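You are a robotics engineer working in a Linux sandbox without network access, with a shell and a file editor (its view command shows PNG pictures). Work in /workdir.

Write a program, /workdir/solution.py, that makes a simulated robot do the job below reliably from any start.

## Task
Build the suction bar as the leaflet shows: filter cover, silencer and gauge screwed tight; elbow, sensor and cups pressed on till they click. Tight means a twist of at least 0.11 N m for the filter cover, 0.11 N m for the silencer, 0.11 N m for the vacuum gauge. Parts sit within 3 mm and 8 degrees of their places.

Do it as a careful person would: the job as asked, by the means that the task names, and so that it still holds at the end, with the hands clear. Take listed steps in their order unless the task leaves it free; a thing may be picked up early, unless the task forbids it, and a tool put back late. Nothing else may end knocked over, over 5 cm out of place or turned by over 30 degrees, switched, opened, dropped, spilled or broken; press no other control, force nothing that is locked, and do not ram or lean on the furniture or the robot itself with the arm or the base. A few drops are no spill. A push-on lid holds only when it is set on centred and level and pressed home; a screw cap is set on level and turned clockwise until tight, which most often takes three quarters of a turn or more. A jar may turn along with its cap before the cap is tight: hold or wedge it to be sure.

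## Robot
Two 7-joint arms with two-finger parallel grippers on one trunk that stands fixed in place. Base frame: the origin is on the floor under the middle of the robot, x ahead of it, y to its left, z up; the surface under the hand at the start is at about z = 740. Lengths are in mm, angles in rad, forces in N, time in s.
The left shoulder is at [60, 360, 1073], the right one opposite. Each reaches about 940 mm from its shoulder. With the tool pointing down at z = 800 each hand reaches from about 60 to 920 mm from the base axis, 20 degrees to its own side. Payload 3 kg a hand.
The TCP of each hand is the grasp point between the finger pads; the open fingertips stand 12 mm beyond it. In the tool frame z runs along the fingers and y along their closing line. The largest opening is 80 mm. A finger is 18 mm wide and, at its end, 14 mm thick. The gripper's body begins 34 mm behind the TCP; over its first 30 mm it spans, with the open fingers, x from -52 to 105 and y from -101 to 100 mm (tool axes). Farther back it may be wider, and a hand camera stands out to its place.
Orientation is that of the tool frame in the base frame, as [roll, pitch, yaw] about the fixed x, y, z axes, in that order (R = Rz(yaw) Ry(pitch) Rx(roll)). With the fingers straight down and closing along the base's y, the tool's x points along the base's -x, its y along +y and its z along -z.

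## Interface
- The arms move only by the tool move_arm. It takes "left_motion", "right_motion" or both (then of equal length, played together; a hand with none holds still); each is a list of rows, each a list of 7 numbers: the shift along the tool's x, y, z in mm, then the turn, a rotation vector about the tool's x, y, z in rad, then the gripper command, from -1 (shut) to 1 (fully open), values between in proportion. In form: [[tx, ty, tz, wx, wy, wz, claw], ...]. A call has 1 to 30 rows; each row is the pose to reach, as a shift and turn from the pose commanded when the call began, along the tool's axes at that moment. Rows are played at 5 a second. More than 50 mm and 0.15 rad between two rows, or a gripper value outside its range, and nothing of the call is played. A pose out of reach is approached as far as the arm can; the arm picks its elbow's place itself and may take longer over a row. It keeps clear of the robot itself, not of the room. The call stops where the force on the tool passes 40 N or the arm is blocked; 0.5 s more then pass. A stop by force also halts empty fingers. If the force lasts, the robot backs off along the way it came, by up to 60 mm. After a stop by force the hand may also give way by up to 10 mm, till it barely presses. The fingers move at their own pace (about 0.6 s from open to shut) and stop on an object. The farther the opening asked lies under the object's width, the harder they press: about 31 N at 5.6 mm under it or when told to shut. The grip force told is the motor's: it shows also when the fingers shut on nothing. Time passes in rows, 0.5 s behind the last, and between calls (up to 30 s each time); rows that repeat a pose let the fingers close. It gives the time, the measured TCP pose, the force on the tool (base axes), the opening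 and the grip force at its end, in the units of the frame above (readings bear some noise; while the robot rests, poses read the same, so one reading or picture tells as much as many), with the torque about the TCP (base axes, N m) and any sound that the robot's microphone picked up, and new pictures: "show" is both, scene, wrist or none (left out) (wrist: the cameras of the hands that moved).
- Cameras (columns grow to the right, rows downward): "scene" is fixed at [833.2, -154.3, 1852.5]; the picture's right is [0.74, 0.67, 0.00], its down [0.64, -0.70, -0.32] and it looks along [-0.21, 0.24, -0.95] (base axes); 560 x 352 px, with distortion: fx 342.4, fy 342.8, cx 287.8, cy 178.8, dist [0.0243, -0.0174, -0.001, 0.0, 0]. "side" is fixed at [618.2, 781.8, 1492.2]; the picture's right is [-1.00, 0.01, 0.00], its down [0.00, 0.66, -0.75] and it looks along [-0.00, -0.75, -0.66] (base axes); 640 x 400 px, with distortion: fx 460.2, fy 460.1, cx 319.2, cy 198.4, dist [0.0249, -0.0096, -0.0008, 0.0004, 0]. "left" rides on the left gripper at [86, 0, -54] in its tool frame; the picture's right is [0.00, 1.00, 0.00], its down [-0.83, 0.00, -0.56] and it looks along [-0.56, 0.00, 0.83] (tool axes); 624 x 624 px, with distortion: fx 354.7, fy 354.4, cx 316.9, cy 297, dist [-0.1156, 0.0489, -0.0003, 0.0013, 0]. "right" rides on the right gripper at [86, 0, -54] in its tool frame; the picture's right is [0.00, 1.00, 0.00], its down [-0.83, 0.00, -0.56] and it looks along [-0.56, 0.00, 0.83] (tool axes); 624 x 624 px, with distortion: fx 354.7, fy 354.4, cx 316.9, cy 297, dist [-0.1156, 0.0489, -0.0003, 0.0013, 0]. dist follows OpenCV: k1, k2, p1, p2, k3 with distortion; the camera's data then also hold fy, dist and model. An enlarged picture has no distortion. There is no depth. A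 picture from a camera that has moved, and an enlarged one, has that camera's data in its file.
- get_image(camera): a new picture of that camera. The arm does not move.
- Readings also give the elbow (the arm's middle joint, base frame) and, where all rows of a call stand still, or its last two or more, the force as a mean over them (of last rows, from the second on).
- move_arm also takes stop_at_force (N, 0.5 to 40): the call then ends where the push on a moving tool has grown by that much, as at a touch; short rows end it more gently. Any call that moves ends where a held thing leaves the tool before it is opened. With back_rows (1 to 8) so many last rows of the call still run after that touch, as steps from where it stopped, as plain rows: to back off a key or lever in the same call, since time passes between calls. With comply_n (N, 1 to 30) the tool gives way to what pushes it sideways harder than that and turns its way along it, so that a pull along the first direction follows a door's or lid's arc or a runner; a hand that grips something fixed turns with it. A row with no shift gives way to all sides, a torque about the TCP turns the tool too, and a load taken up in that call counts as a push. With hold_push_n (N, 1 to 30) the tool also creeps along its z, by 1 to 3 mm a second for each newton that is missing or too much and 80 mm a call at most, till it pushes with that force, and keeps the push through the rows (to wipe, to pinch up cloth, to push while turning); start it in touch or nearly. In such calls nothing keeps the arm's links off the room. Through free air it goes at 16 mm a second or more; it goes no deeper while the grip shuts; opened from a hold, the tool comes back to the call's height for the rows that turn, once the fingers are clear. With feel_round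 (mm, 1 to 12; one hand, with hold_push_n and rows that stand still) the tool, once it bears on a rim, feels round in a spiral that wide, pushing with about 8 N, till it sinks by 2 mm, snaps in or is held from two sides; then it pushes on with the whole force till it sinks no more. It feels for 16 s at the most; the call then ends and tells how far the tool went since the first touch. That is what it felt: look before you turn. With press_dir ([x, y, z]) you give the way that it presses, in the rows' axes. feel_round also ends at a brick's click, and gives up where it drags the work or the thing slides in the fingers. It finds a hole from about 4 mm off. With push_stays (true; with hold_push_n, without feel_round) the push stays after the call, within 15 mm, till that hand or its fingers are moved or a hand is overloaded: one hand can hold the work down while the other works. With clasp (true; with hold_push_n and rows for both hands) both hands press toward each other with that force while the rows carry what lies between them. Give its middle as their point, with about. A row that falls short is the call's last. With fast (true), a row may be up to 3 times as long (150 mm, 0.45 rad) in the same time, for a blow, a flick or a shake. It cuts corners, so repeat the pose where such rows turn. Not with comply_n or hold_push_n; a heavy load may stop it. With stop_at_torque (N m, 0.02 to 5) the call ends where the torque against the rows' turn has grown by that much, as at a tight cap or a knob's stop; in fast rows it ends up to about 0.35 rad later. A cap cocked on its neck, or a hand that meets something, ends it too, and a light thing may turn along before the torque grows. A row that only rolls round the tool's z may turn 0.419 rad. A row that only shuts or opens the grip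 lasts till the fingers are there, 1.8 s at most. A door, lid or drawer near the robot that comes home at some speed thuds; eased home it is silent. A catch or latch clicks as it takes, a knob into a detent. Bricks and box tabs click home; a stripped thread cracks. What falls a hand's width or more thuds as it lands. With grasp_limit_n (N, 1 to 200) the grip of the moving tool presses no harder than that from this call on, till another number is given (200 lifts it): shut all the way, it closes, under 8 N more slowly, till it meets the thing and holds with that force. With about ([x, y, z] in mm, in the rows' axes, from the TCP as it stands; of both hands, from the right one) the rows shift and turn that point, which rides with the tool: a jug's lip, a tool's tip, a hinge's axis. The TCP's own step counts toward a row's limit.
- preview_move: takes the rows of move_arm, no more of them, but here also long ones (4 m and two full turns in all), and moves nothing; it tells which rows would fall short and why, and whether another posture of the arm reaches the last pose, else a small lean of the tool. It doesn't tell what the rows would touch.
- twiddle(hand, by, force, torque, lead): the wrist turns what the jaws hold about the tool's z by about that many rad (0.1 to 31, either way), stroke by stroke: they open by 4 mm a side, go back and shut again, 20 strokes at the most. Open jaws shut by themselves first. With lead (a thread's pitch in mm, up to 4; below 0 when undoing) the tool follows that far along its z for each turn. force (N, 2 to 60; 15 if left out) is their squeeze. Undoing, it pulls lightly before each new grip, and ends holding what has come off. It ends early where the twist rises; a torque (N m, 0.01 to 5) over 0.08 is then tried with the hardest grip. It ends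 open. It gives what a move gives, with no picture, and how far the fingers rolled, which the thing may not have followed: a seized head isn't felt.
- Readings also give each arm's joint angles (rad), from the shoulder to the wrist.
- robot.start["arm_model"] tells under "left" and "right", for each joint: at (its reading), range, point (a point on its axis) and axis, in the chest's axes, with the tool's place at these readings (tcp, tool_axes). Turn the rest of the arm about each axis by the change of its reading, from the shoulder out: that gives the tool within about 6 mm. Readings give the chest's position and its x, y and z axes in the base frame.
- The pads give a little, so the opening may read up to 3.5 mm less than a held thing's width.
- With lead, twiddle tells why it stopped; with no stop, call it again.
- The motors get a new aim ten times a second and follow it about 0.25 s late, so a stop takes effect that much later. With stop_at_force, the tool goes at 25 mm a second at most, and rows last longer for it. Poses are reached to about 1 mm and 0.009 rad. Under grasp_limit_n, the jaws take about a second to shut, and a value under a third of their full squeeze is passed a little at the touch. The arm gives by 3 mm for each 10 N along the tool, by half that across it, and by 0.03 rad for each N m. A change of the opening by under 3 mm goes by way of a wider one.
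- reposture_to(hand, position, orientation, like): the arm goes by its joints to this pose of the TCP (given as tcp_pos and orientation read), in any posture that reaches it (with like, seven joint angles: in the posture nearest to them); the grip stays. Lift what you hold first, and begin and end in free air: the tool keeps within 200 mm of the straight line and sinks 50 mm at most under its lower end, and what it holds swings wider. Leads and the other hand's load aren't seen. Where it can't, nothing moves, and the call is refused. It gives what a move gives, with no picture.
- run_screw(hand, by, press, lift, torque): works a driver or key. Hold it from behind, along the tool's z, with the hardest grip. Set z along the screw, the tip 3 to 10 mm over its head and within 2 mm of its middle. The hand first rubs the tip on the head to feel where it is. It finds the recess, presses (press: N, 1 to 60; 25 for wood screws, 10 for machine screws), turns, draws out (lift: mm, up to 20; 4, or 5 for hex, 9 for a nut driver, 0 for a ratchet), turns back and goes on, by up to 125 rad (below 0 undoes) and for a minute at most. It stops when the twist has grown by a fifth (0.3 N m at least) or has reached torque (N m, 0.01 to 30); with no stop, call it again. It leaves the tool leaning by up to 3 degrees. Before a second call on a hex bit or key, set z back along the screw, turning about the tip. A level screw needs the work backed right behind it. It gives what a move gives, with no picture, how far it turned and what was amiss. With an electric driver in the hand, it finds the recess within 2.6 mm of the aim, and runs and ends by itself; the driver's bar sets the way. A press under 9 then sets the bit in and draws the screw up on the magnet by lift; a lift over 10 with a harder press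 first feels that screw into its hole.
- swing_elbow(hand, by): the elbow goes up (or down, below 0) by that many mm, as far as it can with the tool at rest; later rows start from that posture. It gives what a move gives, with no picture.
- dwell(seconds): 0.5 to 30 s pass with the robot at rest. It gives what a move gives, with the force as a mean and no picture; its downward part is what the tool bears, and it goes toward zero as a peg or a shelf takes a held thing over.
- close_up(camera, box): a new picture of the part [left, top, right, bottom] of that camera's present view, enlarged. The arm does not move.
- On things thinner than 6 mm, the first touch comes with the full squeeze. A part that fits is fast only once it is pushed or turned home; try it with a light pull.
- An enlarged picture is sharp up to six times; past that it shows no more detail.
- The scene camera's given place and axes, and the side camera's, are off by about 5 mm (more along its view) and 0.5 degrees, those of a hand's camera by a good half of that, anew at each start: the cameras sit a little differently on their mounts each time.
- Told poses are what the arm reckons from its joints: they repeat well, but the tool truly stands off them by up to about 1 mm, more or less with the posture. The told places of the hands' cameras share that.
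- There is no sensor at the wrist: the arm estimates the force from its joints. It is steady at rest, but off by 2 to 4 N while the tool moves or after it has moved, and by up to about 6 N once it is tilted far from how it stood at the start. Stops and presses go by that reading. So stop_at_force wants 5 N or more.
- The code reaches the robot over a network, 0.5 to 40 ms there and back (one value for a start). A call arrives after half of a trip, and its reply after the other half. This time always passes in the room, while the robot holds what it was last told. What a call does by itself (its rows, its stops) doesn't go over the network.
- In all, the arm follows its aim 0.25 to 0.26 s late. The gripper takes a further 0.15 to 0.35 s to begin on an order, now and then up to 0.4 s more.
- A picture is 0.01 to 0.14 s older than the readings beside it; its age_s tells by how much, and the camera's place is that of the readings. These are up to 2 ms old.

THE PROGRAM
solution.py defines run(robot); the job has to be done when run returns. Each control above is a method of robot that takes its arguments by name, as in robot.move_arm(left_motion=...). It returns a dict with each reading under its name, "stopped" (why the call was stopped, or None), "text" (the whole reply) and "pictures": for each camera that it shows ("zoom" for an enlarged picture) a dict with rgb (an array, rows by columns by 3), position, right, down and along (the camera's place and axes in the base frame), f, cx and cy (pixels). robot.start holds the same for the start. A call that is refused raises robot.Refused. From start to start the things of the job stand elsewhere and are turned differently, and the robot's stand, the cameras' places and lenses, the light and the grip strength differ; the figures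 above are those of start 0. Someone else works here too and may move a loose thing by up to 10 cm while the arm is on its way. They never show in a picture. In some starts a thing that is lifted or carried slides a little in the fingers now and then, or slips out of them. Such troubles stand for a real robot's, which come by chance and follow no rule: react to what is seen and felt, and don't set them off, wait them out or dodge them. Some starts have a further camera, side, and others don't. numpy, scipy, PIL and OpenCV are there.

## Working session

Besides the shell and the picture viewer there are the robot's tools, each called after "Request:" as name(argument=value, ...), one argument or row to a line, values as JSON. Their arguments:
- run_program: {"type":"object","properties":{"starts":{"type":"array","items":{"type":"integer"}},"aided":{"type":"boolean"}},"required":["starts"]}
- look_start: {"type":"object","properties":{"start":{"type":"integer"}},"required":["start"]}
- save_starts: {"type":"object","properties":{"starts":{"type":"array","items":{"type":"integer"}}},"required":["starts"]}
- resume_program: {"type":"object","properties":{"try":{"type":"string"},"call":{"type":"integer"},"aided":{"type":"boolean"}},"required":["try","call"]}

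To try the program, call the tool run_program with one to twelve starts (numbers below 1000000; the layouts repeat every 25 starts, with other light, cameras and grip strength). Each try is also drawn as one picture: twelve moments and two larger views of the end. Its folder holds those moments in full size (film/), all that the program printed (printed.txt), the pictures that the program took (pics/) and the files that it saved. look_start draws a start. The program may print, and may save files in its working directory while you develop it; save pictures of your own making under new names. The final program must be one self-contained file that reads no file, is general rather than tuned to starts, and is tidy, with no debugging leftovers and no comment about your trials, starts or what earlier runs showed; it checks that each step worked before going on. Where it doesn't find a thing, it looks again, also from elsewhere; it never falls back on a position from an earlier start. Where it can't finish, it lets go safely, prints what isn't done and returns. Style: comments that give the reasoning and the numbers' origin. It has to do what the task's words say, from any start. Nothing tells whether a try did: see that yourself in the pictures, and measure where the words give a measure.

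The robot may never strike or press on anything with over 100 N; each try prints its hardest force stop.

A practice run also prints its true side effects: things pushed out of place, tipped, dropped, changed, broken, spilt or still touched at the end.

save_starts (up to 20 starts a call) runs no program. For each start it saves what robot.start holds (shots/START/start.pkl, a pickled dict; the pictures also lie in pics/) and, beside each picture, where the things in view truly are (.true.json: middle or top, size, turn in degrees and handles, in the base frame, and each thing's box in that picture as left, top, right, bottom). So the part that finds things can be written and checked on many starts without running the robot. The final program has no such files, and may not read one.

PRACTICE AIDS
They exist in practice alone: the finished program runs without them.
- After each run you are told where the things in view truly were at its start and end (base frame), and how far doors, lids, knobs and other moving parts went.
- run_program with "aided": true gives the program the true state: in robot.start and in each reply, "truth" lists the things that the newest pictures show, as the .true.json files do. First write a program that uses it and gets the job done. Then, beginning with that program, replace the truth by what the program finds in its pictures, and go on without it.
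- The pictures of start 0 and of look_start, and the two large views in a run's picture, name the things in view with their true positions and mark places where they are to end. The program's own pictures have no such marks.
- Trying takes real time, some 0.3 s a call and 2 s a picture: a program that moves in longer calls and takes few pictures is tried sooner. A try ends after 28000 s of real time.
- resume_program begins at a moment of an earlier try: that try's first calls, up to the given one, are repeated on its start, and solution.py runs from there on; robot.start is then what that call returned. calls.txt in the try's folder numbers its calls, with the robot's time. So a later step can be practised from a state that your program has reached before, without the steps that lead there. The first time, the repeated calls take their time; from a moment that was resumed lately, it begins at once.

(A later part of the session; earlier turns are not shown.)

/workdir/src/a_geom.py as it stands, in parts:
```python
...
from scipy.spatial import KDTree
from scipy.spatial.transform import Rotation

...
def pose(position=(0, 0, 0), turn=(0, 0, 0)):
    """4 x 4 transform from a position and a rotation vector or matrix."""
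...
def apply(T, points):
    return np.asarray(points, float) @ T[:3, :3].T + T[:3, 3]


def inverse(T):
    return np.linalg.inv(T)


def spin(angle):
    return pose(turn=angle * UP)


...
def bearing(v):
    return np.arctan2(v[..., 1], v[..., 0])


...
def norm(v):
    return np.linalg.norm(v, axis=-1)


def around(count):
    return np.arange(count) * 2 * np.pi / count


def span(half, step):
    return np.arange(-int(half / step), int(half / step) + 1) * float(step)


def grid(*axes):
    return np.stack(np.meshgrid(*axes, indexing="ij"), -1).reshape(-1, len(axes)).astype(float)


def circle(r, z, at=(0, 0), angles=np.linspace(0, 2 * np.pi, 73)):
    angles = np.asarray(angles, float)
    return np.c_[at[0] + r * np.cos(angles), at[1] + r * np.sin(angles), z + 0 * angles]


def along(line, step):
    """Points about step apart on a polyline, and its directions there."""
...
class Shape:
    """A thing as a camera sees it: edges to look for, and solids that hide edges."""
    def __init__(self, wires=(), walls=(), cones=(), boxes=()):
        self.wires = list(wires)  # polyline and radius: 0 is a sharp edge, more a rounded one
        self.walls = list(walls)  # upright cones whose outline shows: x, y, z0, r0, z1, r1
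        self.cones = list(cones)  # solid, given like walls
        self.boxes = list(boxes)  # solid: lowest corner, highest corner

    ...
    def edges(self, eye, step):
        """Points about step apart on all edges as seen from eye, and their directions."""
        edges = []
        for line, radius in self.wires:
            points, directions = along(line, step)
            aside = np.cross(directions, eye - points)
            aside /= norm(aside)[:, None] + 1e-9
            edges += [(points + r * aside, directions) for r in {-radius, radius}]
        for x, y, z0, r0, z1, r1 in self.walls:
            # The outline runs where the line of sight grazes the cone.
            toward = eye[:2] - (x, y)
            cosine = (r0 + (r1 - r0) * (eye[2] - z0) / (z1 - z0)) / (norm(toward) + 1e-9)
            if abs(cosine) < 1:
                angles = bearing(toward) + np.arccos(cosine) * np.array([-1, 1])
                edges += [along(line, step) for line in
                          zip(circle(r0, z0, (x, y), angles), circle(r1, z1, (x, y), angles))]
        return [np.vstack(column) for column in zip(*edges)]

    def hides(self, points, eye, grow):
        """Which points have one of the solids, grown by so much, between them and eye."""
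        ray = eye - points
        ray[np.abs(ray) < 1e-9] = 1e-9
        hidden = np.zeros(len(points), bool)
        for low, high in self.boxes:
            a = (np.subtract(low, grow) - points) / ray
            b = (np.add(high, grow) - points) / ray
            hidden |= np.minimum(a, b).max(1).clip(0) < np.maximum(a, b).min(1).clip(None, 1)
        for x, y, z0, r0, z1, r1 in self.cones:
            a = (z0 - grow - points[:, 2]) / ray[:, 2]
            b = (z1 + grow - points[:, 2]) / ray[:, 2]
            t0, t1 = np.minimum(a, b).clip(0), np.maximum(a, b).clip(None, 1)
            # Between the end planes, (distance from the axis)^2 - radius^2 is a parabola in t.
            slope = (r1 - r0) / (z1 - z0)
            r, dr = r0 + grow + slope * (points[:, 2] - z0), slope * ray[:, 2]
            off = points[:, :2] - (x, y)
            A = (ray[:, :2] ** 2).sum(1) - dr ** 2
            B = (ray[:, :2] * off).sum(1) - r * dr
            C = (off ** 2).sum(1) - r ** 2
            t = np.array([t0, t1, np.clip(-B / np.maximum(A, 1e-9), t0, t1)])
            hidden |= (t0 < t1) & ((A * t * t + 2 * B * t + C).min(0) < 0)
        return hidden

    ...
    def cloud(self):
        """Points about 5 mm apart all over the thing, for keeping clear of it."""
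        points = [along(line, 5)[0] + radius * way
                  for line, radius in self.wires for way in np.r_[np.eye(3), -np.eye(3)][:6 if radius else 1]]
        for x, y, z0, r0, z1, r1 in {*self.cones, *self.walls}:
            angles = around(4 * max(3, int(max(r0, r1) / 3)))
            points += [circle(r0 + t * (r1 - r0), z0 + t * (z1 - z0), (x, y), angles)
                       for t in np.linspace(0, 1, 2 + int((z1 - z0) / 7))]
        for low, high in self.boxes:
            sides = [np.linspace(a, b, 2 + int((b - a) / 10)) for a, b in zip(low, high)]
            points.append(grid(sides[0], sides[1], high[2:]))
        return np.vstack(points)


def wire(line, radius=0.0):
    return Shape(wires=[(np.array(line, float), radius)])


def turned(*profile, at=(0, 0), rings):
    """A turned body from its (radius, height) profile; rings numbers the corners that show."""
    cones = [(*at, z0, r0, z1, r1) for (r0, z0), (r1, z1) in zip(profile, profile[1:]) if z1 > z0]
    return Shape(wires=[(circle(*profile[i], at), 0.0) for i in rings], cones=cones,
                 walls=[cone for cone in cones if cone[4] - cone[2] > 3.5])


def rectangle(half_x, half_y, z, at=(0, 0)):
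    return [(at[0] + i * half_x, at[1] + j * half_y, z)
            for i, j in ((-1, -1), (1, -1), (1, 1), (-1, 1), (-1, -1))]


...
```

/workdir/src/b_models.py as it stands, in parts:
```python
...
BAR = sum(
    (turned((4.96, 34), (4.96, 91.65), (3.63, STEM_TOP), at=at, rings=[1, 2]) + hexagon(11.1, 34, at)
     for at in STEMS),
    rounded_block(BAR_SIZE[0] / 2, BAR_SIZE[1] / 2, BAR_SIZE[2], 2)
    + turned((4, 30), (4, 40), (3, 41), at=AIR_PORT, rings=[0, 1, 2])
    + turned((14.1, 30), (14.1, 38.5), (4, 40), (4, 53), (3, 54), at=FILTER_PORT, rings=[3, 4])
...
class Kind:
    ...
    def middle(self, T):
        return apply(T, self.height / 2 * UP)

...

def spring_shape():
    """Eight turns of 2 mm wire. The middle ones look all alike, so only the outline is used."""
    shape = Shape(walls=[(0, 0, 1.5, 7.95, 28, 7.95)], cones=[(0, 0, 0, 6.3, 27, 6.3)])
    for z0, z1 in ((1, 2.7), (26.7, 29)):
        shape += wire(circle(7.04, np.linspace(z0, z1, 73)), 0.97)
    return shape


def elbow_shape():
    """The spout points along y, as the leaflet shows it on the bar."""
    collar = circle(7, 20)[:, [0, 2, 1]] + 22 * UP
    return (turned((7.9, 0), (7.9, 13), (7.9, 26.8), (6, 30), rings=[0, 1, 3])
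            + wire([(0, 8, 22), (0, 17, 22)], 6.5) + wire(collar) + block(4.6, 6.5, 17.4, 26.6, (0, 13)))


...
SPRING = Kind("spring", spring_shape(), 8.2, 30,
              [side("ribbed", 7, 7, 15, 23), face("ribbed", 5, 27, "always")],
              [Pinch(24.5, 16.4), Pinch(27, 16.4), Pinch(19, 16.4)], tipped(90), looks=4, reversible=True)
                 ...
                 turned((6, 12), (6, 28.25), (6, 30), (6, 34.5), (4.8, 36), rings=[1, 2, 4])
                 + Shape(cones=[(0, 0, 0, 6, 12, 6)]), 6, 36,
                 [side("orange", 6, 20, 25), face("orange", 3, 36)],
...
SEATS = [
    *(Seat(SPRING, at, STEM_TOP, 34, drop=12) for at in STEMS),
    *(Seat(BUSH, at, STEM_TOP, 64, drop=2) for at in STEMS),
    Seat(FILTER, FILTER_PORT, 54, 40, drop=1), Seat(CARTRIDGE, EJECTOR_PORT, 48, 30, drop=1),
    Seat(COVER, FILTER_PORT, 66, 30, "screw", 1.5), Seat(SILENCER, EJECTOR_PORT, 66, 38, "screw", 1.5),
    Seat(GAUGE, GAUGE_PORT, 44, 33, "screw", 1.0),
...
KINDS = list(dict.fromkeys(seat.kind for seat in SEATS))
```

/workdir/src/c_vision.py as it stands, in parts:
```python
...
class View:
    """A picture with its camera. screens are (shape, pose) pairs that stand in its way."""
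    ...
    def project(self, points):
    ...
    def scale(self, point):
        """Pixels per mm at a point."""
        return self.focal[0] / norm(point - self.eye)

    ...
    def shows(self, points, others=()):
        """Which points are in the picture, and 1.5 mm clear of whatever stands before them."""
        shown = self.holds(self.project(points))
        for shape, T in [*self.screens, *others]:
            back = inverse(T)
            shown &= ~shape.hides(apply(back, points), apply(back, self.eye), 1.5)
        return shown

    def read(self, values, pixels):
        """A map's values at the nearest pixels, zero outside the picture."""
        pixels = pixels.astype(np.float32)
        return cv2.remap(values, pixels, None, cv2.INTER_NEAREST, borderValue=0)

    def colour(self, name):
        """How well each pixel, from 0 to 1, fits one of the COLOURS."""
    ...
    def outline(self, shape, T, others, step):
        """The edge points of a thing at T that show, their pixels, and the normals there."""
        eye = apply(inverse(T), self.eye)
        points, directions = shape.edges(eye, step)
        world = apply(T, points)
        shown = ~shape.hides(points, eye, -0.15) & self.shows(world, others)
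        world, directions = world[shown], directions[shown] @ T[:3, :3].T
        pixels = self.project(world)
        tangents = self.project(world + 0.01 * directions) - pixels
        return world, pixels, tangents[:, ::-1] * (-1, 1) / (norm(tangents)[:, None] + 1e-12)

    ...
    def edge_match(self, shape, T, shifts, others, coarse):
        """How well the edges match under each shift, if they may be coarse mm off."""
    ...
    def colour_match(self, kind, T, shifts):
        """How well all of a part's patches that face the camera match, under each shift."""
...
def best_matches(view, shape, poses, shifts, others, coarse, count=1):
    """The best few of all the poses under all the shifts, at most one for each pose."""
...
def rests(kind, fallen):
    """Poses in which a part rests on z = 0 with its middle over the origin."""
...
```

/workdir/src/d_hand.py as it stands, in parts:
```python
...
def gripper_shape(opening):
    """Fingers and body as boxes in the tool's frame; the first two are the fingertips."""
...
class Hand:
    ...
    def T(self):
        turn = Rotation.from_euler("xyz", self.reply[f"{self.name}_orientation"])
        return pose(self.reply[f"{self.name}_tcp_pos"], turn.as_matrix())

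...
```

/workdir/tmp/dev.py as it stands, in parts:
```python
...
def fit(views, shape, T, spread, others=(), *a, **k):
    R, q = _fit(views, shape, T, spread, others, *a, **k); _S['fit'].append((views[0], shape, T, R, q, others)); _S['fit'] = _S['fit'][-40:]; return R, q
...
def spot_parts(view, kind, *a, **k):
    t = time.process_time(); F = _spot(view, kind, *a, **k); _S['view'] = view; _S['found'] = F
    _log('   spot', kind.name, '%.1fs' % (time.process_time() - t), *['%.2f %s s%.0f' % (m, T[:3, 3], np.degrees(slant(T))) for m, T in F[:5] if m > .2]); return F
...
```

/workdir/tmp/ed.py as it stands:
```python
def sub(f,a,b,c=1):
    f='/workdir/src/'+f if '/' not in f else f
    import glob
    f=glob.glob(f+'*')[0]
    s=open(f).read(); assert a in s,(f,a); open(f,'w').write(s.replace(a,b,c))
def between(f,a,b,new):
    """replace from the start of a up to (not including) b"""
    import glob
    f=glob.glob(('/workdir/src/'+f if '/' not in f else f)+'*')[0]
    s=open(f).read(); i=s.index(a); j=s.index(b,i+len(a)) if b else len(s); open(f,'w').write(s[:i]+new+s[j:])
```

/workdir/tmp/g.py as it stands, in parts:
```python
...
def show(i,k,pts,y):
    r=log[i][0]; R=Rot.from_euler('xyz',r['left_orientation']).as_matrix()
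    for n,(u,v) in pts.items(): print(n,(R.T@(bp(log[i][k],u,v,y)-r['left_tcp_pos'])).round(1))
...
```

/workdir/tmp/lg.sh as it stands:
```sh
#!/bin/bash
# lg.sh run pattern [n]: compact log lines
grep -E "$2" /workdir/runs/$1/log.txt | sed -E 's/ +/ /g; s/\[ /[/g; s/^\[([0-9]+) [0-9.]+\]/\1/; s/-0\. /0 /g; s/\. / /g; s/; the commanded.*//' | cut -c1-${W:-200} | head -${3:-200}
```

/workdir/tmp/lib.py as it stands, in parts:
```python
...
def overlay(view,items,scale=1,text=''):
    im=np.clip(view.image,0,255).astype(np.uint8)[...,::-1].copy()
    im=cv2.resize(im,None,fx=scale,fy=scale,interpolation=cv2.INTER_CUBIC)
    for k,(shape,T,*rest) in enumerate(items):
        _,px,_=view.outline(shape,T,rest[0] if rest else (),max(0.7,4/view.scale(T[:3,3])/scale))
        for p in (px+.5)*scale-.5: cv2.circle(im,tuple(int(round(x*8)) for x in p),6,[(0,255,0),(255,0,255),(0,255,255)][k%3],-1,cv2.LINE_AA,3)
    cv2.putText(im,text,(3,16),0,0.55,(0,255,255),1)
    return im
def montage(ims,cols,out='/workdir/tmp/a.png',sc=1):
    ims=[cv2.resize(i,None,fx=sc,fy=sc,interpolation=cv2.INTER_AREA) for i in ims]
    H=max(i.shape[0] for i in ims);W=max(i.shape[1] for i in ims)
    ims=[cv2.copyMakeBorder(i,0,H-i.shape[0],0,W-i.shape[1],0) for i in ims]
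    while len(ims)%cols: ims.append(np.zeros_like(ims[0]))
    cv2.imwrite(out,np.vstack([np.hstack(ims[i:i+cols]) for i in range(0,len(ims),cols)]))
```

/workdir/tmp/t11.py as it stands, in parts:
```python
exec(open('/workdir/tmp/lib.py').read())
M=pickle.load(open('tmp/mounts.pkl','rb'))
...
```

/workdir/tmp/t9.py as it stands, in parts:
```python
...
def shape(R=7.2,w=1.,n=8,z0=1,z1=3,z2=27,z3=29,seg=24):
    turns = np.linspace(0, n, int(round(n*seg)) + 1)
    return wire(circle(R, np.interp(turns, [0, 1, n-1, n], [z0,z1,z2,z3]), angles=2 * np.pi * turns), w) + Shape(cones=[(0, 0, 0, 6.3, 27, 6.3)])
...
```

View /workdir/tmp/a.png

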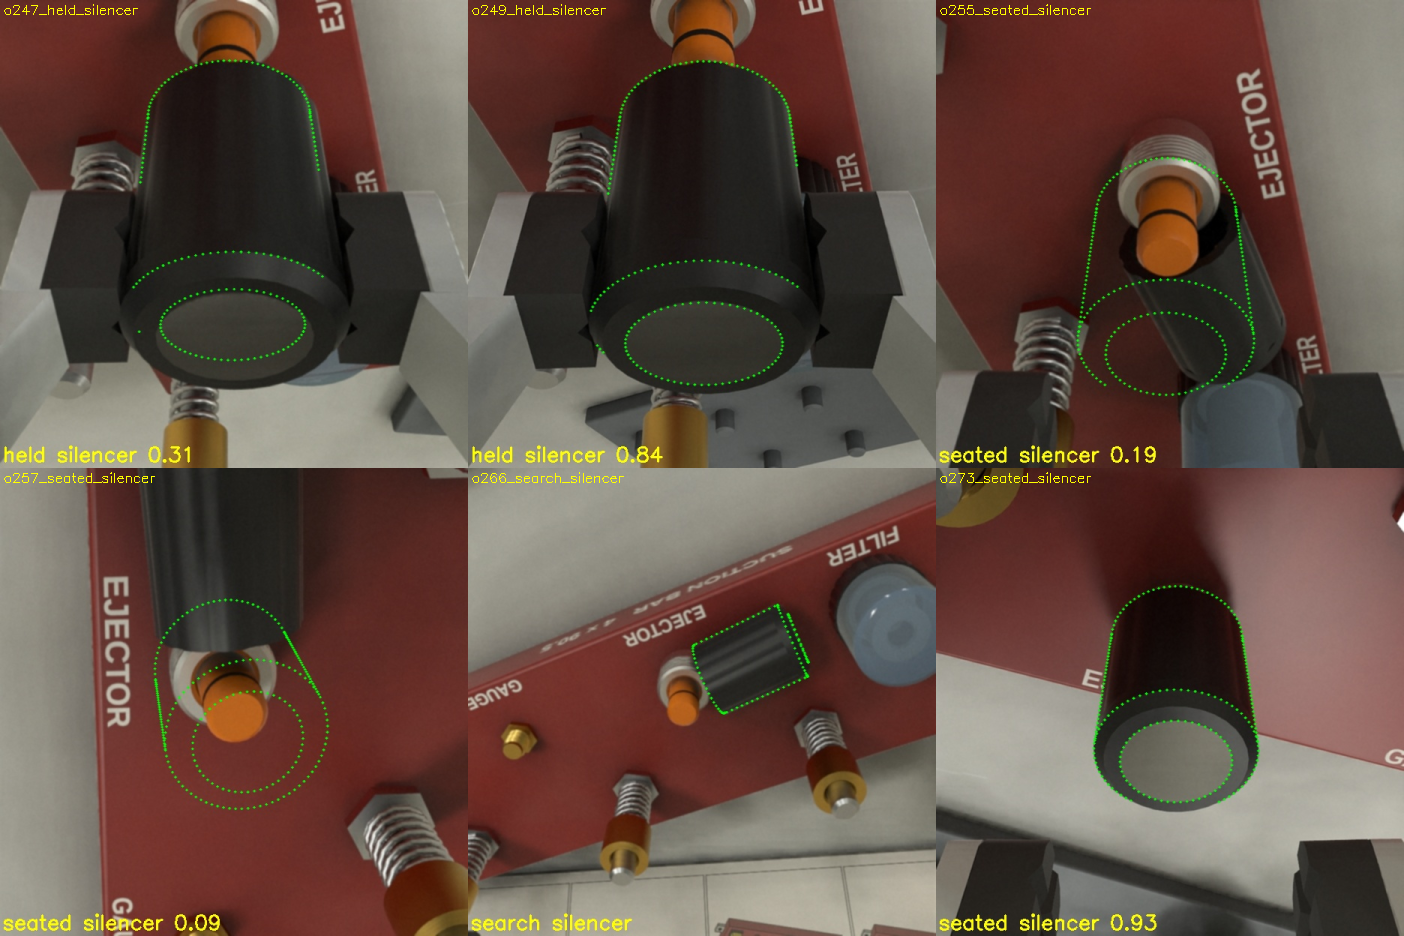

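```bash
cd /workdir && for s in 16 22 13; do echo "-- $s"; W=175 tmp/lg.sh 015_start$s 'HELD (spring|sil|elbow|sens)|TROUBLE|DOWN|SEATED (sil|elb|gau|sens)|RELOC [a-z]+ 0\.[0-3]' | grep -v 'no hand can'; done
```

```text
-- 16
31 HELD spring tool d [0.1 0.9 -0.3 -0.3 -0.1 0.2] q 0.83 0.66 0.74 0.63 free [-3.5 0.9 4.6 0 6.5 -1 ] TRUE d [-1 -0.1 0 ] tilt 0 vs 0
45 HELD spring tool d [-0.1 0.4 0.3 -0.2 -0.7 0.2] q 0.75 0.70 0.75 0.62 free [0 0.4 0.3 0 -0.7 0.9] TRUE d [-1.2 0 0.6] tilt 0 vs 1
59 HELD spring tool d [-2.6 0.7 2.3 0 5.8 -1.3] q 0.59 0.73 0.55 0.67 free [-2.6 0.7 2.3 0 5.8 -1.3] TRUE d [-5.6 1.8 0.8] tilt 0 vs 6
64 HELD spring tool d [-0.6 0.4 -0.2 0 -0.7 0 ] q 0.72 0.68 0.63 0.61 free [-4.5 0.1 2.5 -0.1 -10.1 -1.8] TRUE d [-5.5 2.1 0.9] tilt 6 vs 1
69 HELD spring tool d [-0.7 0 -0.6 -0.1 -0.9 0.3] q 0.70 0.71 0.55 0.62 free [-4.2 -0.3 1.7 0 -9.9 -1.2] TRUE d [-5.3 2.9 0.4] tilt 6 vs 1
72 TROUBLE it does not go onto its seat
73 HELD spring tool d [-0.4 -0.2 -0.5 0.1 -1.4 -0.1] q 0.72 0.75 0.55 0.50 free [-0.5 -0.3 -0.5 0 -2 -2.7] TRUE d [-5.6 2.5 1.4] tilt 7 vs 1
77 DOWN [622.8 2 754.1] s1 [0 -24.8]
86 HELD spring tool d [-0.9 0.5 0.8 -0.3 -0.7 0.4] q 0.81 0.70 0.77 0.83 free [-1.1 0.6 1 -0.1 -0.5 1.6] TRUE d [-0.8 -0.2 0.3] tilt 0 vs 1
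100 HELD spring tool d [-0.4 -1.1 -0.7 0.1 -0.6 0.4] q 0.77 0.85 0.65 0.83 free [-5.1 -1 -8.7 0 -19.3 0.1] TRUE d [-1.3 0.5 -0.3] tilt 0 vs 1
255 HELD silencer tool d [1.1 -0.4 -1.3 -0.8 -0.1 0 ] q 0.82 0.83 0.83 0.48 free [1.2 -0.4 -1.4 -0.9 -0.1 -1.2] 
279 SEATED silencer True q 0.91 [1.2 -0.4 2 -0.1 0.3 1.7] all 0.91 0.46 
333 SEATED gauge True q 0.95 [-1.5 0.4 0 0.1 -0.3 0.5] all 0.95 0.26 
342 HELD sensor tool d [0.2 -0.5 -0.2 -0.1 -0.6 0.2] q 0.89 0.89 0.73 0.62 free [0.2 -0.5 -0.2 -0.1 -0.6 0.2] 
347 HELD sensor tool d [0.2 0.5 0.1 0 0 -0.1] q 0.88 0.89 0.67 0.52 free [0.3 0.5 0.1 0 0 -0.1] 
352 SEATED sensor True q 0.58 [-0.4 -0.1 -0.6 -0.2 -1.1 1.8] all 0.57 0.42 0.58 0.44 0.30 0.29 
362 HELD elbow tool d [0.4 0.2 -0.4 -0.1 0 2.9] q 0.89 0.90 0.90 0.90 free [0.5 0.2 -0.6 -0.1 -0.2 3.2] TRUE d [-3.1 0.5 0 ] tilt 0 vs 0
367 SEATED elbow True q 0.78 [1 0.1 0.7 0 -0.1 2.1] all 0.78 0.66 0.64 0.75 0.31 0.33 TRUE d [-2.1 0.3 -0.6] tilt 0 vs 0
423 DOWN [612.4 -23.2 758 ] s0 [220 36.3]
-- 22
36 HELD spring tool d [-8 0.6 4.9 -0.7 -14 -3.1] q 0.54 0.68 0.50 0.62 free [-8 0.6 4.9 -0.7 -14 -3.1] TRUE d [-5.8 1 4.9] tilt 1 vs 14
36 TROUBLE it has moved too far in the fingers
37 HELD spring tool d [0.1 0.1 -0.2 0 0 0 ] q 0.67 0.66 0.67 0.67 free [3.5 0.6 -1 -0.6 18 2.3] TRUE d [-5.7 0.9 4.7] tilt 1 vs 14
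41 DOWN [620 1.8 750.6] s1 [-20.1 5.9]
51 HELD spring tool d [-3.2 0.4 3.9 0 7.1 -0.6] q 0.62 0.73 0.75 0.73 free [-3.2 0.4 3.9 0 7.1 -0.6] TRUE d [-7.1 -1.5 4 ] tilt 0 vs 7
56 HELD spring tool d [-5.2 0.4 -1.5 -0.2 -18.5 -0.7] q 0.47 0.78 0.71 0.71 free [-5.2 0.4 -1.5 -0.2 -18.5 -0.7] TRUE d [-7.5 -1.5 2.5] tilt 20 vs 18
56 TROUBLE it has moved too far in the fingers
57 HELD spring tool d [0 0 0.1 0 0 0 ] q 0.75 0.74 0.76 0.77 free [-1.5 -0.1 -2.4 0 -18.4 -0.2] TRUE d [-7.5 -1.4 2.5] tilt 20 vs 18
61 DOWN [728.8 -27.1 750.2] s0 [0 3.8]
70 HELD spring tool d [-0.4 0.8 0.3 0 -0.1 0 ] q 0.71 0.77 0.73 0.71 free [-3.4 0.5 4.2 0 4.5 -0.5] TRUE d [-2.2 -1.3 0.6] tilt 1 vs 0
84 HELD spring tool d [-0.5 0.4 -0.2 0.2 -0.4 -0.2] q 0.58 0.61 0.47 0.57 free [-0.6 0.4 -0.1 -0.1 7.9 0.3] TRUE d [-0.8 -0.2 0.1] tilt 1 vs 0
98 HELD spring tool d [-1 0 -0.1 0.2 -0.7 -0.3] q 0.50 0.49 0.53 0.46 free [1.5 -0.1 -1.9 0 6.2 0.8] TRUE d [0.5 -0.5 0.2] tilt 0 vs 1
112 HELD spring tool d [-0.3 -1.1 -0.3 0.2 -0.9 0.6] q 0.82 0.80 0.51 0.70 free [-6.9 0.3 -4.4 -0.2 -16.8 -1.2] TRUE d [-1.2 0.7 -0.1] tilt 0 vs 1
133 RELOC bush 0.25 [781.2 335.6 756.8] [0 0 0 0 0 -0.] TRUE d [-3.2 0.4 0.2] tilt 0 vs 0
133 TROUBLE it is no longer where it was
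147 RELOC bush 0.32 [780.1 335.5 756.8] [0 0 0 0 0 0.] TRUE d [-2.1 0.5 0.2] tilt 0 vs 0
147 TROUBLE it is no longer where it was
217 RELOC cartridge 0.32 [675.7 43.8 765.8] [0 0 0 0 0 0.] TRUE d [-0.7 0.2 0.2] tilt 0 vs 0
217 TROUBLE it is no longer where it was
301 HELD silencer tool d [-0.4 0.2 -0.3 -0.8 0.1 0 ] q 0.85 0.85 0.67 0.61 free [-0.4 0.2 -0.2 -0.8 0.1 -0.1] 
325 SEATED silencer True q 0.92 [0.7 0.5 0.8 -0.1 -0.1 -2.7] all 0.92 0.46 
378 SEATED gauge False q 0.38 [0.3 0.2 -2.4 0 1 2.1] all 0.38 0.29 
380 SEATED gauge True q 0.91 [-0.9 -0.9 0.1 0 0.1 -1.2] all 0.91 0.31 
382 RELOC sensor 0.29 [649.9 -135.4 763.8] [0 0 0 0 0 -0.] 
382 TROUBLE it is no longer where it was
395 HELD sensor tool d [0.4 -1.1 0.1 -0.2 -0.3 0.5] q 0.90 0.90 0.57 0.64 free [0.4 -1 0.1 -0.2 -0.3 0.5] 
400 HELD sensor tool d [-0.6 0.3 -1 0 -0.1 -0.3] q 0.88 0.87 0.87 0.87 free [-0.6 0.3 -1 0 -0.1 -0.3] 
405 HELD sensor tool d [0.3 0.1 0.4 0 0 -0.1] q 0.89 0.89 0.71 0.90 free [0.3 0.1 0.4 0 0 -0.1] 
408 TROUBLE it does not go onto its seat
409 HELD sensor tool d [-0.3 -0.2 -0.1 -0.1 0 0.1] q 0.90 0.90 0.72 0.90 free [-0.3 -0.2 0 -0.1 0 0.1] 
413 DOWN [619.3 7.1 756.5] s0 [19.9 0 ]
422 HELD sensor tool d [-0.2 -1 0.3 0 -0.2 -0.2] q 0.90 0.69 0.90 0.62 free [-0.2 -1 0.3 0 -0.2 -0.2] 
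427 HELD sensor tool d [-0.4 0.2 -1 -0.1 -0.2 0.2] q 0.88 0.88 0.66 0.88 free [-0.4 0.2 -1 -0.1 -0.2 0.2] 
432 SEATED sensor True q 0.95 [-0.7 0 1.6 0.1 -0.8 0.1] all 0.95 0.38 0.37 0.58 0.37 0.29 
442 HELD elbow tool d [-0.8 0.3 0 -1.2 -0.5 1.9] q 0.87 0.86 0.87 0.86 free [-1 0.3 0.2 -1.2 -0.3 1.7] TRUE d [-2.4 -0.4 -0.2] tilt 2 vs 1
447 SEATED elbow True q 0.85 [0 0.5 0 -0.1 -0.2 3.2] all 0.85 0.74 0.68 0.85 0.70 0.65 TRUE d [-2.2 -0.1 0.2] tilt 0 vs 0
502 DOWN [606.3 1.7 757.4] s0 [219.9 -0.3]
-- 13
31 HELD spring tool d [-0.1 -0.4 0 -0.1 -0.2 0 ] q 0.81 0.67 0.63 0.64 free [-4.4 0.1 2.3 -0.1 -2.6 1 ] TRUE d [1.9 -0.1 -0.3] tilt 0 vs 0
45 HELD spring tool d [-0.8 -0.5 0.2 0.1 -0.9 -0.2] q 0.82 0.75 0.76 0.69 free [-2.8 -0.1 3.5 -0.2 6.8 2.8] TRUE d [1.7 -0.1 -0.6] tilt 0 vs 1
59 HELD spring tool d [-0.7 0.1 -0.7 -0.1 -1 2.5] q 0.63 0.74 0.58 0.72 free [-0.7 0.1 -0.7 -0.1 -1 2.5] TRUE d [2.2 -0.9 0.3] tilt 0 vs 1
73 HELD spring tool d [0.5 0.5 0.6 -0.2 -0.2 -0.6] q 0.72 0.77 0.74 0.67 free [-5.7 0.4 -5.9 -0.1 -18.9 -0.3] TRUE d [-0.1 -0.1 -0.6] tilt 1 vs 1
247 HELD silencer tool d [-0.5 0.4 4.9 0.4 3.8 -2.3] q 0.31 0.48 0.41 0.46 free [-0.5 0.4 4.9 0.4 3.8 -2.3] 
252 TROUBLE it is not in the fingers, which are 11 mm apart
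255 SEATED silencer False q 0.19 [-0.1 0 13.7 0.4 -0.1 0.1] all 0.10 0.19 
257 SEATED silencer False q 0.09 [0.2 -0.2 0.5 -0.2 0.1 1 ] all 0.09 0.06 
```

```bash
cd /workdir && cat >> tmp/lib.py <<'EOF'
KN={k.name:k for k in KINDS}
def recs(pattern,tags,kinds=None):
    out=[]
    for f in sorted(glob.glob(f'/workdir/runs/{pattern}/rec.pkl')):
        st=None
        for r in pickle.load(open(f,'rb')):
            if r['tag']=='state': st=r
            if r['tag'] in tags and (kinds is None or r.get('kind','').split()[-1] in kinds):
                r['run']=f.split('/')[-2].replace('start',''); r['state']=st; out.append(r)
    return out
def rview(r): return View(r['pic'],r['mount'],[(gripper_shape(r['w']),r['hand'])])
def rtruth(r,T=None):
    k=KN[r['kind']]; T=r['T'] if T is None else T
    c=[t for t in r['truth'] or [] if t['name'].split()[-1]==k.name.split()[-1]]
    return min(c,key=lambda t:norm(np.array(t['centre'])-k.middle(T))) if c else None
def rothers(r):
    st=r['state']; p=r['T'][:3,3]
    th=[(KN[n].shape,T) for n,T in st['loose'] if norm(T[:2,3]-p[:2])>12]+[(SEATS[i].kind.shape,T) for i,T in st['fitted']]
    return [(BAR,r['bar'])]+[(s,T) for s,T in th if norm(T[:2,3]-p[:2])<75]
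def crop(im,view,point,mm,size=400,scale=1):
    c=(view.project(point)+.5)*scale; h=mm*view.scale(point)*scale
    M=np.array([[size/2/h,0,size/2-c[0]*size/2/h],[0,size/2/h,size/2-c[1]*size/2/h]])
    return cv2.warpAffine(im,M,(size,size),flags=cv2.INTER_LINEAR)
EOF
python - <<'EOF'
exec(open('/workdir/tmp/lib.py').read())
R=recs('015_start16',('held','reloc','seated'),('spring',))
ims=[]
for r in [R[i] for i in (0,1,2,-3,-2,-1)]:
    v=rview(r); im=np.asarray(r['pic']['rgb'])[...,::-1].copy(); im=crop(im,v,SPRING.middle(r['T']),20,450)[::-1,::-1].copy()
    cv2.putText(im,f"{r['tag']} {r['n']} {rtruth(r)['yaw']}",(3,16),0,.6,(0,255,255)); ims.append(im)
montage(ims,3)
EOF
```

```text
(no output)
```

View /workdir/tmp/a.png

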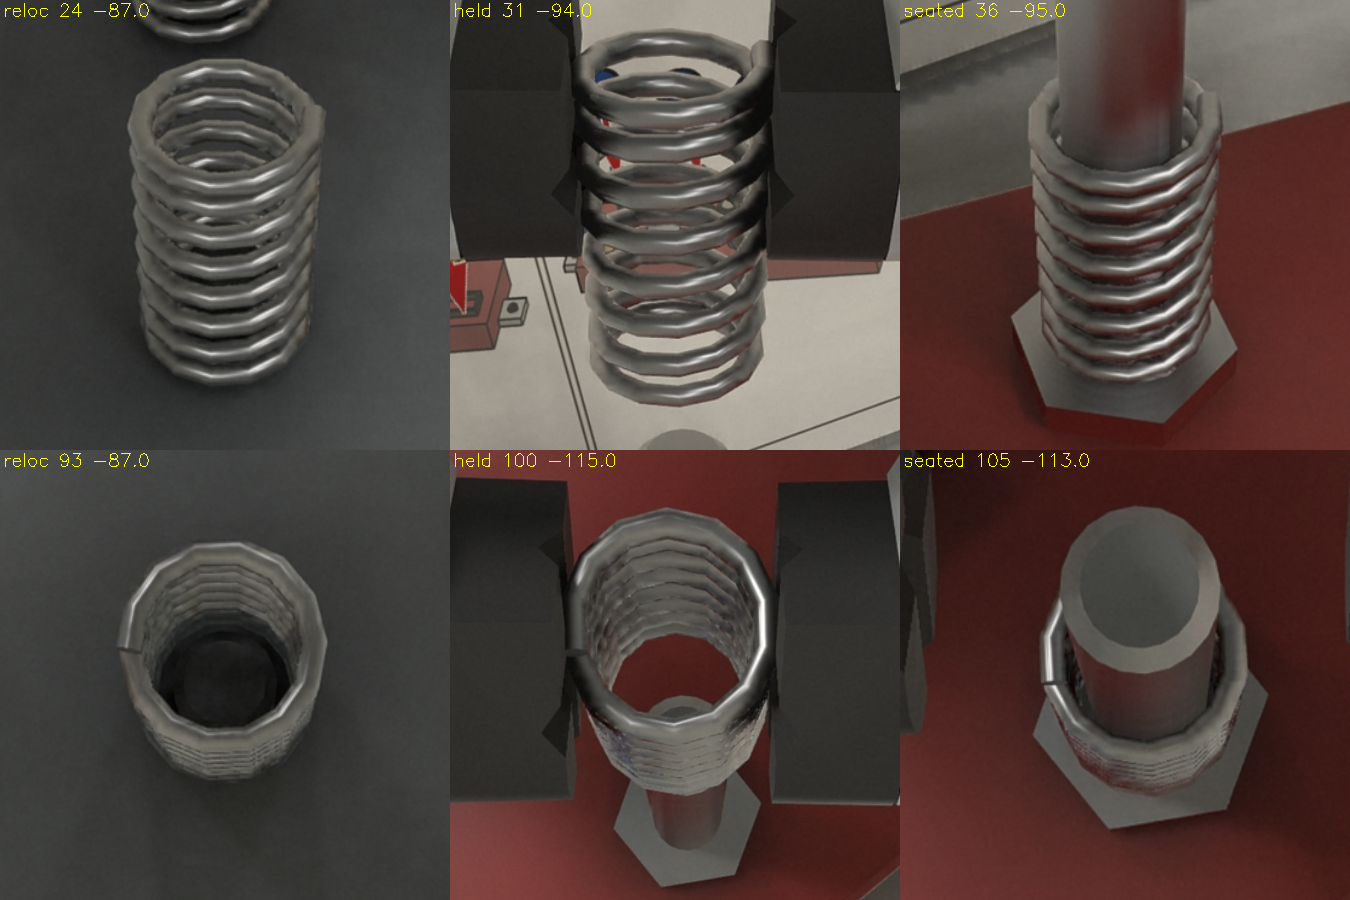

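```bash
cd /workdir && python - <<'EOF'
exec(open('/workdir/tmp/lib.py').read())
R=recs('015_start22',('held','reloc','seated'),('elbow',))+[r for r in recs('015_start22',('held','reloc','seated')) if r['n'] in (133,217,382,395,378)]+[r for r in recs('015_start1',('held','reloc','seated')) if r['n'] in (172,179,131,373)]
ims=[]
for r in R:
    k=KN[r['kind']]; v=rview(r); im=overlay(v,[(k.shape,r['T'])],2); im=crop(im,v,k.middle(r['T']),max(k.radius+8,k.height/2+6),380,2)[::-1,::-1].copy()
    cv2.putText(im,f"{r['tag']} {r['n']}",(3,16),0,.6,(0,255,255)); ims.append(im)
montage(ims,4)
EOF
```

```text
(no output)
```

View /workdir/tmp/a.png

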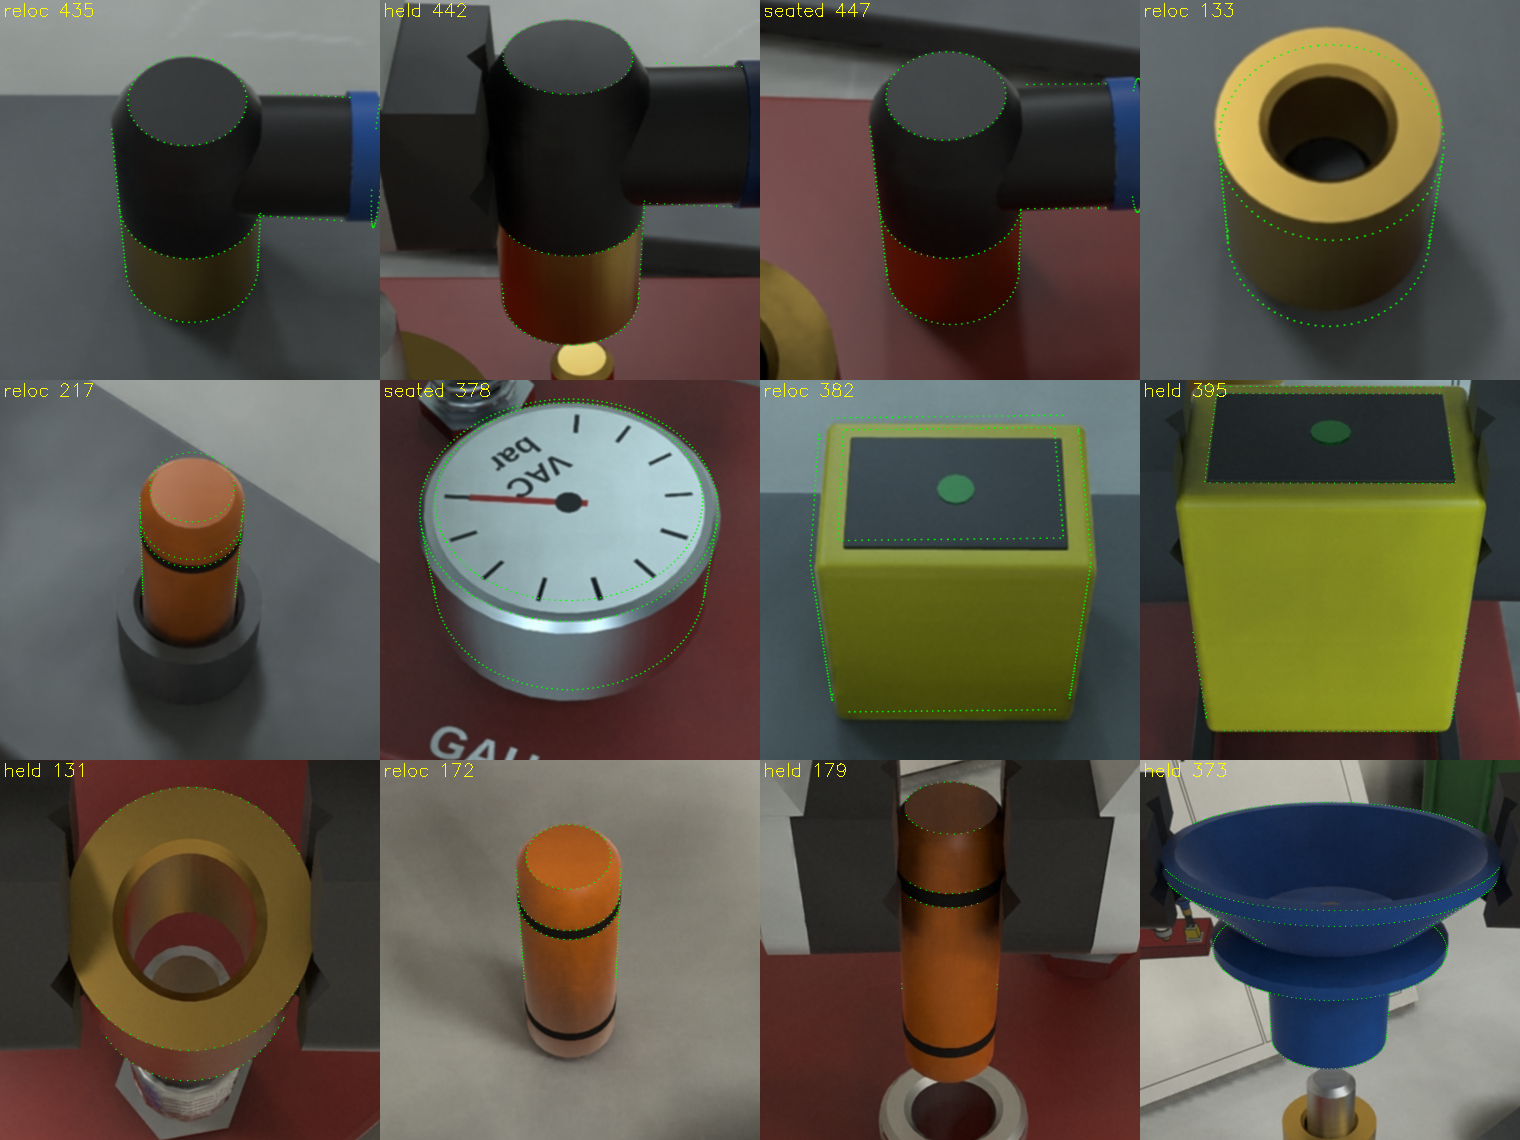

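```bash
cd /workdir && python - <<'EOF'
exec(open('/workdir/tmp/lib.py').read())
R=[r for r in recs('015_start22',('reloc',)) if r['n'] in (133,147,217,382)]+[r for r in recs('015_start1',('reloc',)) if r['n'] in (82,152,166)]
_ex=examine
def examine(view,kind,T,others):
    m,T2=_ex(view,kind,T,others); z=np.zeros((1,3))
    cols=[]
    eye=apply(inverse(T2),view.eye)
    for c,w,p in kind.patches:
        if w=='side': p=apply(spin(bearing(eye)),p)
        px=view.project(apply(T2,p))[None]; cols.append((c,round(float(view.read(view.colour(c),px).mean()),2),np.array([view.read(t,px).mean() for t in view.maps['tones']])))
    print('   ',T[:3,3],'->',T2[:3,3],'m %.2f col %.2f edge %.2f'%(m,view.colour_match(kind,T2,z)[0],view.edge_match(kind.shape,T2,z,others,.4)[0]),*[f'{c} {a} {t}' for c,a,t in cols]); return m,T2
for r in R:
    k=KN[r['kind']]; v=rview(r); t=rtruth(r); print(r['n'],k.name,t and t['centre'],'white',v.white)
    F=spot_parts(v,k,rests(k,False),k.middle(r['T0']),0,lambda p:r['bar'][2,3]+np.array([8,0]),rothers(r))
EOF
```

```text
133 bush [778.0, 336.0, 757.0] white [100.8  108.51 111.14]
    [781.86 335.9  747.81] -> [781.18 335.56 747.81] m 0.16 col 0.45 edge 0.34 brass 0.98 [ 0.24 -0.56 -0.74] brass 0.06 [ 0.23 -0.69  0.64] hole 1.0 [ 0.21 -0.53 -1.57]
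    [777.47 335.3  739.81] -> [778.23 334.75 739.82] m 0.25 col 0.61 edge 0.40 brass 0.58 [ 0.2  -0.44 -0.79] brass 0.37 [ 0.25 -0.73  0.16] hole 1.0 [ 0.03 -0.09 -1.74]
147 bush [778.0, 336.0, 757.0] white [88.14 94.95 97.33]
    [780.82 334.3  747.81] -> [779.37 334.59 747.84] m 0.32 col 0.40 edge 0.86 brass 1.0 [ 0.25 -0.61 -0.69] brass 0.03 [ 0.24 -0.71  0.69] hole 1.0 [ 0.42 -0.95 -1.35]
    [776.47 333.61 739.81] -> [775.82 333.58 739.81] m 0.18 col 0.42 edge 0.49 brass 1.0 [ 0.25 -0.63 -0.7 ] brass 0.04 [ 0.23 -0.71  0.67] hole 1.0 [ 0.29 -0.66 -1.63]
217 ejector cartridge [675.0, 44.0, 766.0] white [148.15 153.63 150.02]
    [679.28  46.39 747.81] -> [679.23  45.95 747.81] m 0.25 col 0.63 edge 0.33 orange 1.0 [ 0.61 -0.75 -0.63] orange 0.38 [ 0.52 -0.55 -0.02]
    [675.15  44.23 739.81] -> [676.53  44.3  739.81] m 0.32 col 0.63 edge 0.44 orange 0.56 [ 0.57 -0.62 -0.94] orange 0.67 [ 0.58 -0.76 -0.18]
382 sensor None white [124.3  146.83 152.15]
    [ 651.34 -134.34  747.81] -> [ 651.25 -134.94  747.74] m 0.29 col 0.32 edge 0.98 yellow 1.0 [ 0.12 -1.67 -0.41] black 0.07 [-0.02  0.04 -0.67]
    [ 645.48 -133.46  739.81] -> [ 646.02 -133.19  739.81] m 0.15 col 0.34 edge 0.50 yellow 1.0 [ 0.12 -1.67 -0.39] black 0.08 [-0.03  0.04 -0.68]
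    [ 652.84 -135.84  747.81] -> [ 651.26 -134.94  747.74] m 0.29 col 0.32 edge 0.98 yellow 1.0 [ 0.12 -1.67 -0.41] black 0.07 [-0.02  0.04 -0.67]
    [ 646.98 -134.96  739.81] -> [ 646.98 -135.15  739.8 ] m 0.17 col 0.44 edge 0.41 yellow 1.0 [ 0.11 -1.69 -0.42] black 0.16 [-0.04  0.03 -0.71]
    [ 654.34 -131.34  747.81] -> [ 655.39 -132.23  747.81] m 0.08 col 0.29 edge 0.26 yellow 1.0 [ 0.11 -1.7  -0.49] black 0.06 [-0.07 -0.28 -0.33]
    [ 648.48 -130.46  739.81] -> [ 648.42 -130.04  739.81] m 0.16 col 0.51 edge 0.30 yellow 1.0 [ 0.11 -1.73 -0.44] black 0.24 [-0.06  0.01 -0.74]
    [ 652.84 -140.34  747.81] -> [ 653.58 -140.37  747.8 ] m 0.09 col 0.30 edge 0.26 yellow 1.0 [ 0.11 -1.7  -0.48] black 0.06 [-0.02 -0.08 -0.52]
    [ 646.98 -139.46  739.81] -> [ 647.11 -138.88  739.81] m 0.15 col 0.44 edge 0.32 yellow 1.0 [ 0.11 -1.7  -0.44] black 0.17 [-0.05 -0.   -0.67]
82 bush [761.0, 289.0, 757.0] white [177.73 176.52 166.32]
    [760.55 289.66 748.05] -> [760.42 288.86 748.09] m 0.50 col 0.57 edge 0.86 brass 1.0 [ 0.18 -0.59 -1.13] brass 0.16 [ 0.04 -0.25  0.38] hole 1.0 [ 0.28 -1.08 -1.3 ]
    [756.56 286.22 740.05] -> [756.68 286.34 740.05] m 0.28 col 0.68 edge 0.47 brass 1.0 [ 0.18 -0.62 -1.14] brass 0.3 [ 0.07 -0.37  0.28] hole 1.0 [ 0.28 -0.87 -1.43]
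152 ejector cartridge [638.0, 99.0, 766.0] white [153.25 152.11 142.89]
    [640.94 101.61 748.05] -> [641.96 102.17 748.04] m 0.22 col 0.59 edge 0.34 orange 0.5 [ 0.52 -0.52 -1.13] orange 0.67 [ 0.55 -0.65 -0.18]
    [636.82  98.09 740.05] -> [637.36  98.68 740.05] m 0.40 col 0.79 edge 0.46 orange 0.93 [ 0.61 -0.76 -0.86] orange 0.67 [ 0.55 -0.66 -0.19]
166 ejector cartridge [684.0, 1.0, 758.0] white [157.4  155.09 144.72]
    [691.93   8.14 748.05] -> [693.04   8.1  748.05] m 0.16 col 0.49 edge 0.29 orange 0.33 [ 0.38 -0.33 -0.56] orange 0.67 [ 0.55 -0.62 -0.1 ]
    [687.81   4.72 740.05] -> [688.35   4.73 740.05] m 0.19 col 0.49 edge 0.34 orange 0.33 [ 0.42 -0.35 -0.42] orange 0.67 [ 0.54 -0.6  -0.11]
```

```bash
cd /workdir && python - <<'EOF'
exec(open('/workdir/tmp/ed.py').read())
sub('a_','''        self.cones = list(cones)  # solid, given like walls
''','''        self.cones = list(cones)  # solid, given like walls and with the radius of a bore
''')
sub('a_','''"""Points about step apart on all edges as seen from eye, and their directions."""''','''"""Points about step apart on the edges that show from eye, and their directions."""''')
sub('a_','''        return [np.vstack(column) for column in zip(*edges)]
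''','''        points, directions = (np.vstack(column) for column in zip(*edges))
        shown = ~self.hides(points, eye, -0.15)
        return points[shown], directions[shown]
''')
sub('a_','''        for x, y, z0, r0, z1, r1 in self.cones:
            a =''','''        for x, y, z0, r0, z1, r1, bore in self.cones:
            a =''')
sub('a_','''            hidden |= (t0 < t1) & ((A * t * t + 2 * B * t + C).min(0) < 0)
''','''            through = norm(off + t[:2, :, None] * ray[:, :2]).max(0) < bore - grow
            hidden |= (t0 < t1) & ((A * t * t + 2 * B * t + C).min(0) < 0) & ~through
''')
sub('a_','in {*self.cones, *self.walls}:','in {*(cone[:6] for cone in self.cones), *self.walls}:')
between('a_','def turned(','def rectangle','''def turned(*profile, rings, at=(0, 0), bore=0.0):
    """A turned body from its (radius, height) profile; rings numbers the corners that show."""
    cones = [(*at, z0, r0, z1, r1, bore) for (r0, z0), (r1, z1) in zip(profile, profile[1:]) if z1 > z0]
    return Shape(wires=[(circle(*profile[i], at), 0.0) for i in rings], cones=cones,
                 walls=[cone[:6] for cone in cones if cone[4] - cone[2] > 3.5])


def rings(*circles):
    """Sharp round edges about the axis, each given by radius and height."""
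    return Shape(wires=[(circle(r, z), 0.0) for r, z in circles])


class Coil(Shape):
    """A wound wire that passes the given heights turn by turn. From afar only its outline counts."""

    def __init__(self, r, wire_r, heights):
        turns = np.linspace(0, len(heights) - 1, 12 * len(heights) - 11)
        line = circle(r, np.interp(turns, range(len(heights)), heights), angles=2 * np.pi * turns)
        super().__init__(wires=[(line[:13], wire_r), (line[-13:], wire_r)],
                         walls=[(0, 0, heights[0], r + 0.8 * wire_r, heights[-1], r + 0.8 * wire_r)],
                         cones=[(0, 0, 0, r - wire_r, heights[-2], r - wire_r, 0)])
        self.whole, self.beads, self.wire_r = wire(line, wire_r), along(line, wire_r)[0], wire_r

    def edges(self, eye, step):
        if step > 1.5 * self.wire_r:
            return super().edges(eye, step)
        points, directions = self.whole.edges(eye, 1.5 * step)
        sight = (eye - points) / norm(eye - points)[:, None]
        ahead = sight @ self.beads.T - (sight * points).sum(1)[:, None]
        aside = cdist(points, self.beads, "sqeuclidean") - ahead ** 2
        shown = ~((ahead > 0) & (aside < (0.9 * self.wire_r) ** 2)).any(1)
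        return points[shown], directions[shown]


''')
sub('a_','from scipy.spatial.transform','from scipy.spatial.distance import cdist\nfrom scipy.spatial.transform')
sub('c_','''        eye = apply(inverse(T), self.eye)
        points, directions = shape.edges(eye, step)
        world = apply(T, points)
        shown = ~shape.hides(points, eye, -0.15) & self.shows(world, others)
''','''        points, directions = shape.edges(apply(inverse(T), self.eye), step)
        world = apply(T, points)
        shown = self.shows(world, others)
''')
between('b_','def spring_shape','def elbow_shape','')
sub('b_','spring_shape()','Coil(7.2, 1.0, [1, 3, 7, 11, 15, 19, 23, 27, 29])')
sub('b_','(0, 0, 0, 6, 12, 6)','(0, 0, 0, 6, 12, 6, 0)')
EOF
cat > tmp/t12.py <<'EOF'
exec(open('/workdir/tmp/lib.py').read())
R=recs('015_start16',('held','reloc','seated'),('spring',))
ims=[]
for r in [R[i] for i in (0,1,2,4,-2,-1)]:
    k=SPRING; v=rview(r); T=pose(r['T'][:3,3])
    G=best_matches(v,k.shape,[T@spin(a) for a in around(24)],grid(span(1.5,.3),span(1.5,.3),[0]),rothers(r),.25,count=8)
    F=sorted([fit([v],k.shape,g,(1,1,1,.02,.02,.3),rothers(r),reach=.5) for g in G],key=lambda p:-p[1]); T=F[0][0]
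    print(r['tag'],rtruth(r)['yaw'],*['%.2f@%.0f'%(q,np.degrees(bearing(t[:3,0]))) for t,q in F],T[:3,3]-r['T'][:3,3])
    im=overlay(v,[(k.shape,T,rothers(r))],2); im=crop(im,v,k.middle(T),18,450,2)[::-1,::-1].copy(); ims.append(im)
montage(ims,3)
EOF
python tmp/t12.py
```

```text
reloc -87.0 0.70@-72 0.65@-86 0.64@-100 0.64@148 0.63@139 0.63@168 0.61@-159 0.59@-133 [ 0.3   0.06 -0.35]
held -94.0 0.83@-107 0.82@-89 0.81@-76 0.81@-117 0.79@-63 0.78@-135 0.76@-50 0.73@-37 [-0.43  0.18  0.08]
seated -95.0 0.74@-72 0.71@-104 0.71@-58 0.70@-124 0.70@-91 0.68@-136 0.67@176 0.64@165 [ 0.77  0.01 -0.08]
held -107.0 0.84@-120 0.83@-106 0.82@-92 0.80@-132 0.79@-138 0.79@-77 0.73@-162 0.69@168 [-0.56  0.17  0.39]
held -115.0 0.79@-152 0.79@-160 0.77@147 0.75@-73 0.74@164 0.71@-29 0.70@29 0.68@-90 [-0.06  0.05  0.55]
seated -113.0 0.77@166 0.77@-134 0.76@107 0.76@-73 0.74@-107 0.73@76 0.73@-46 0.72@-163 [ 1.3   1.03 -0.07]
```

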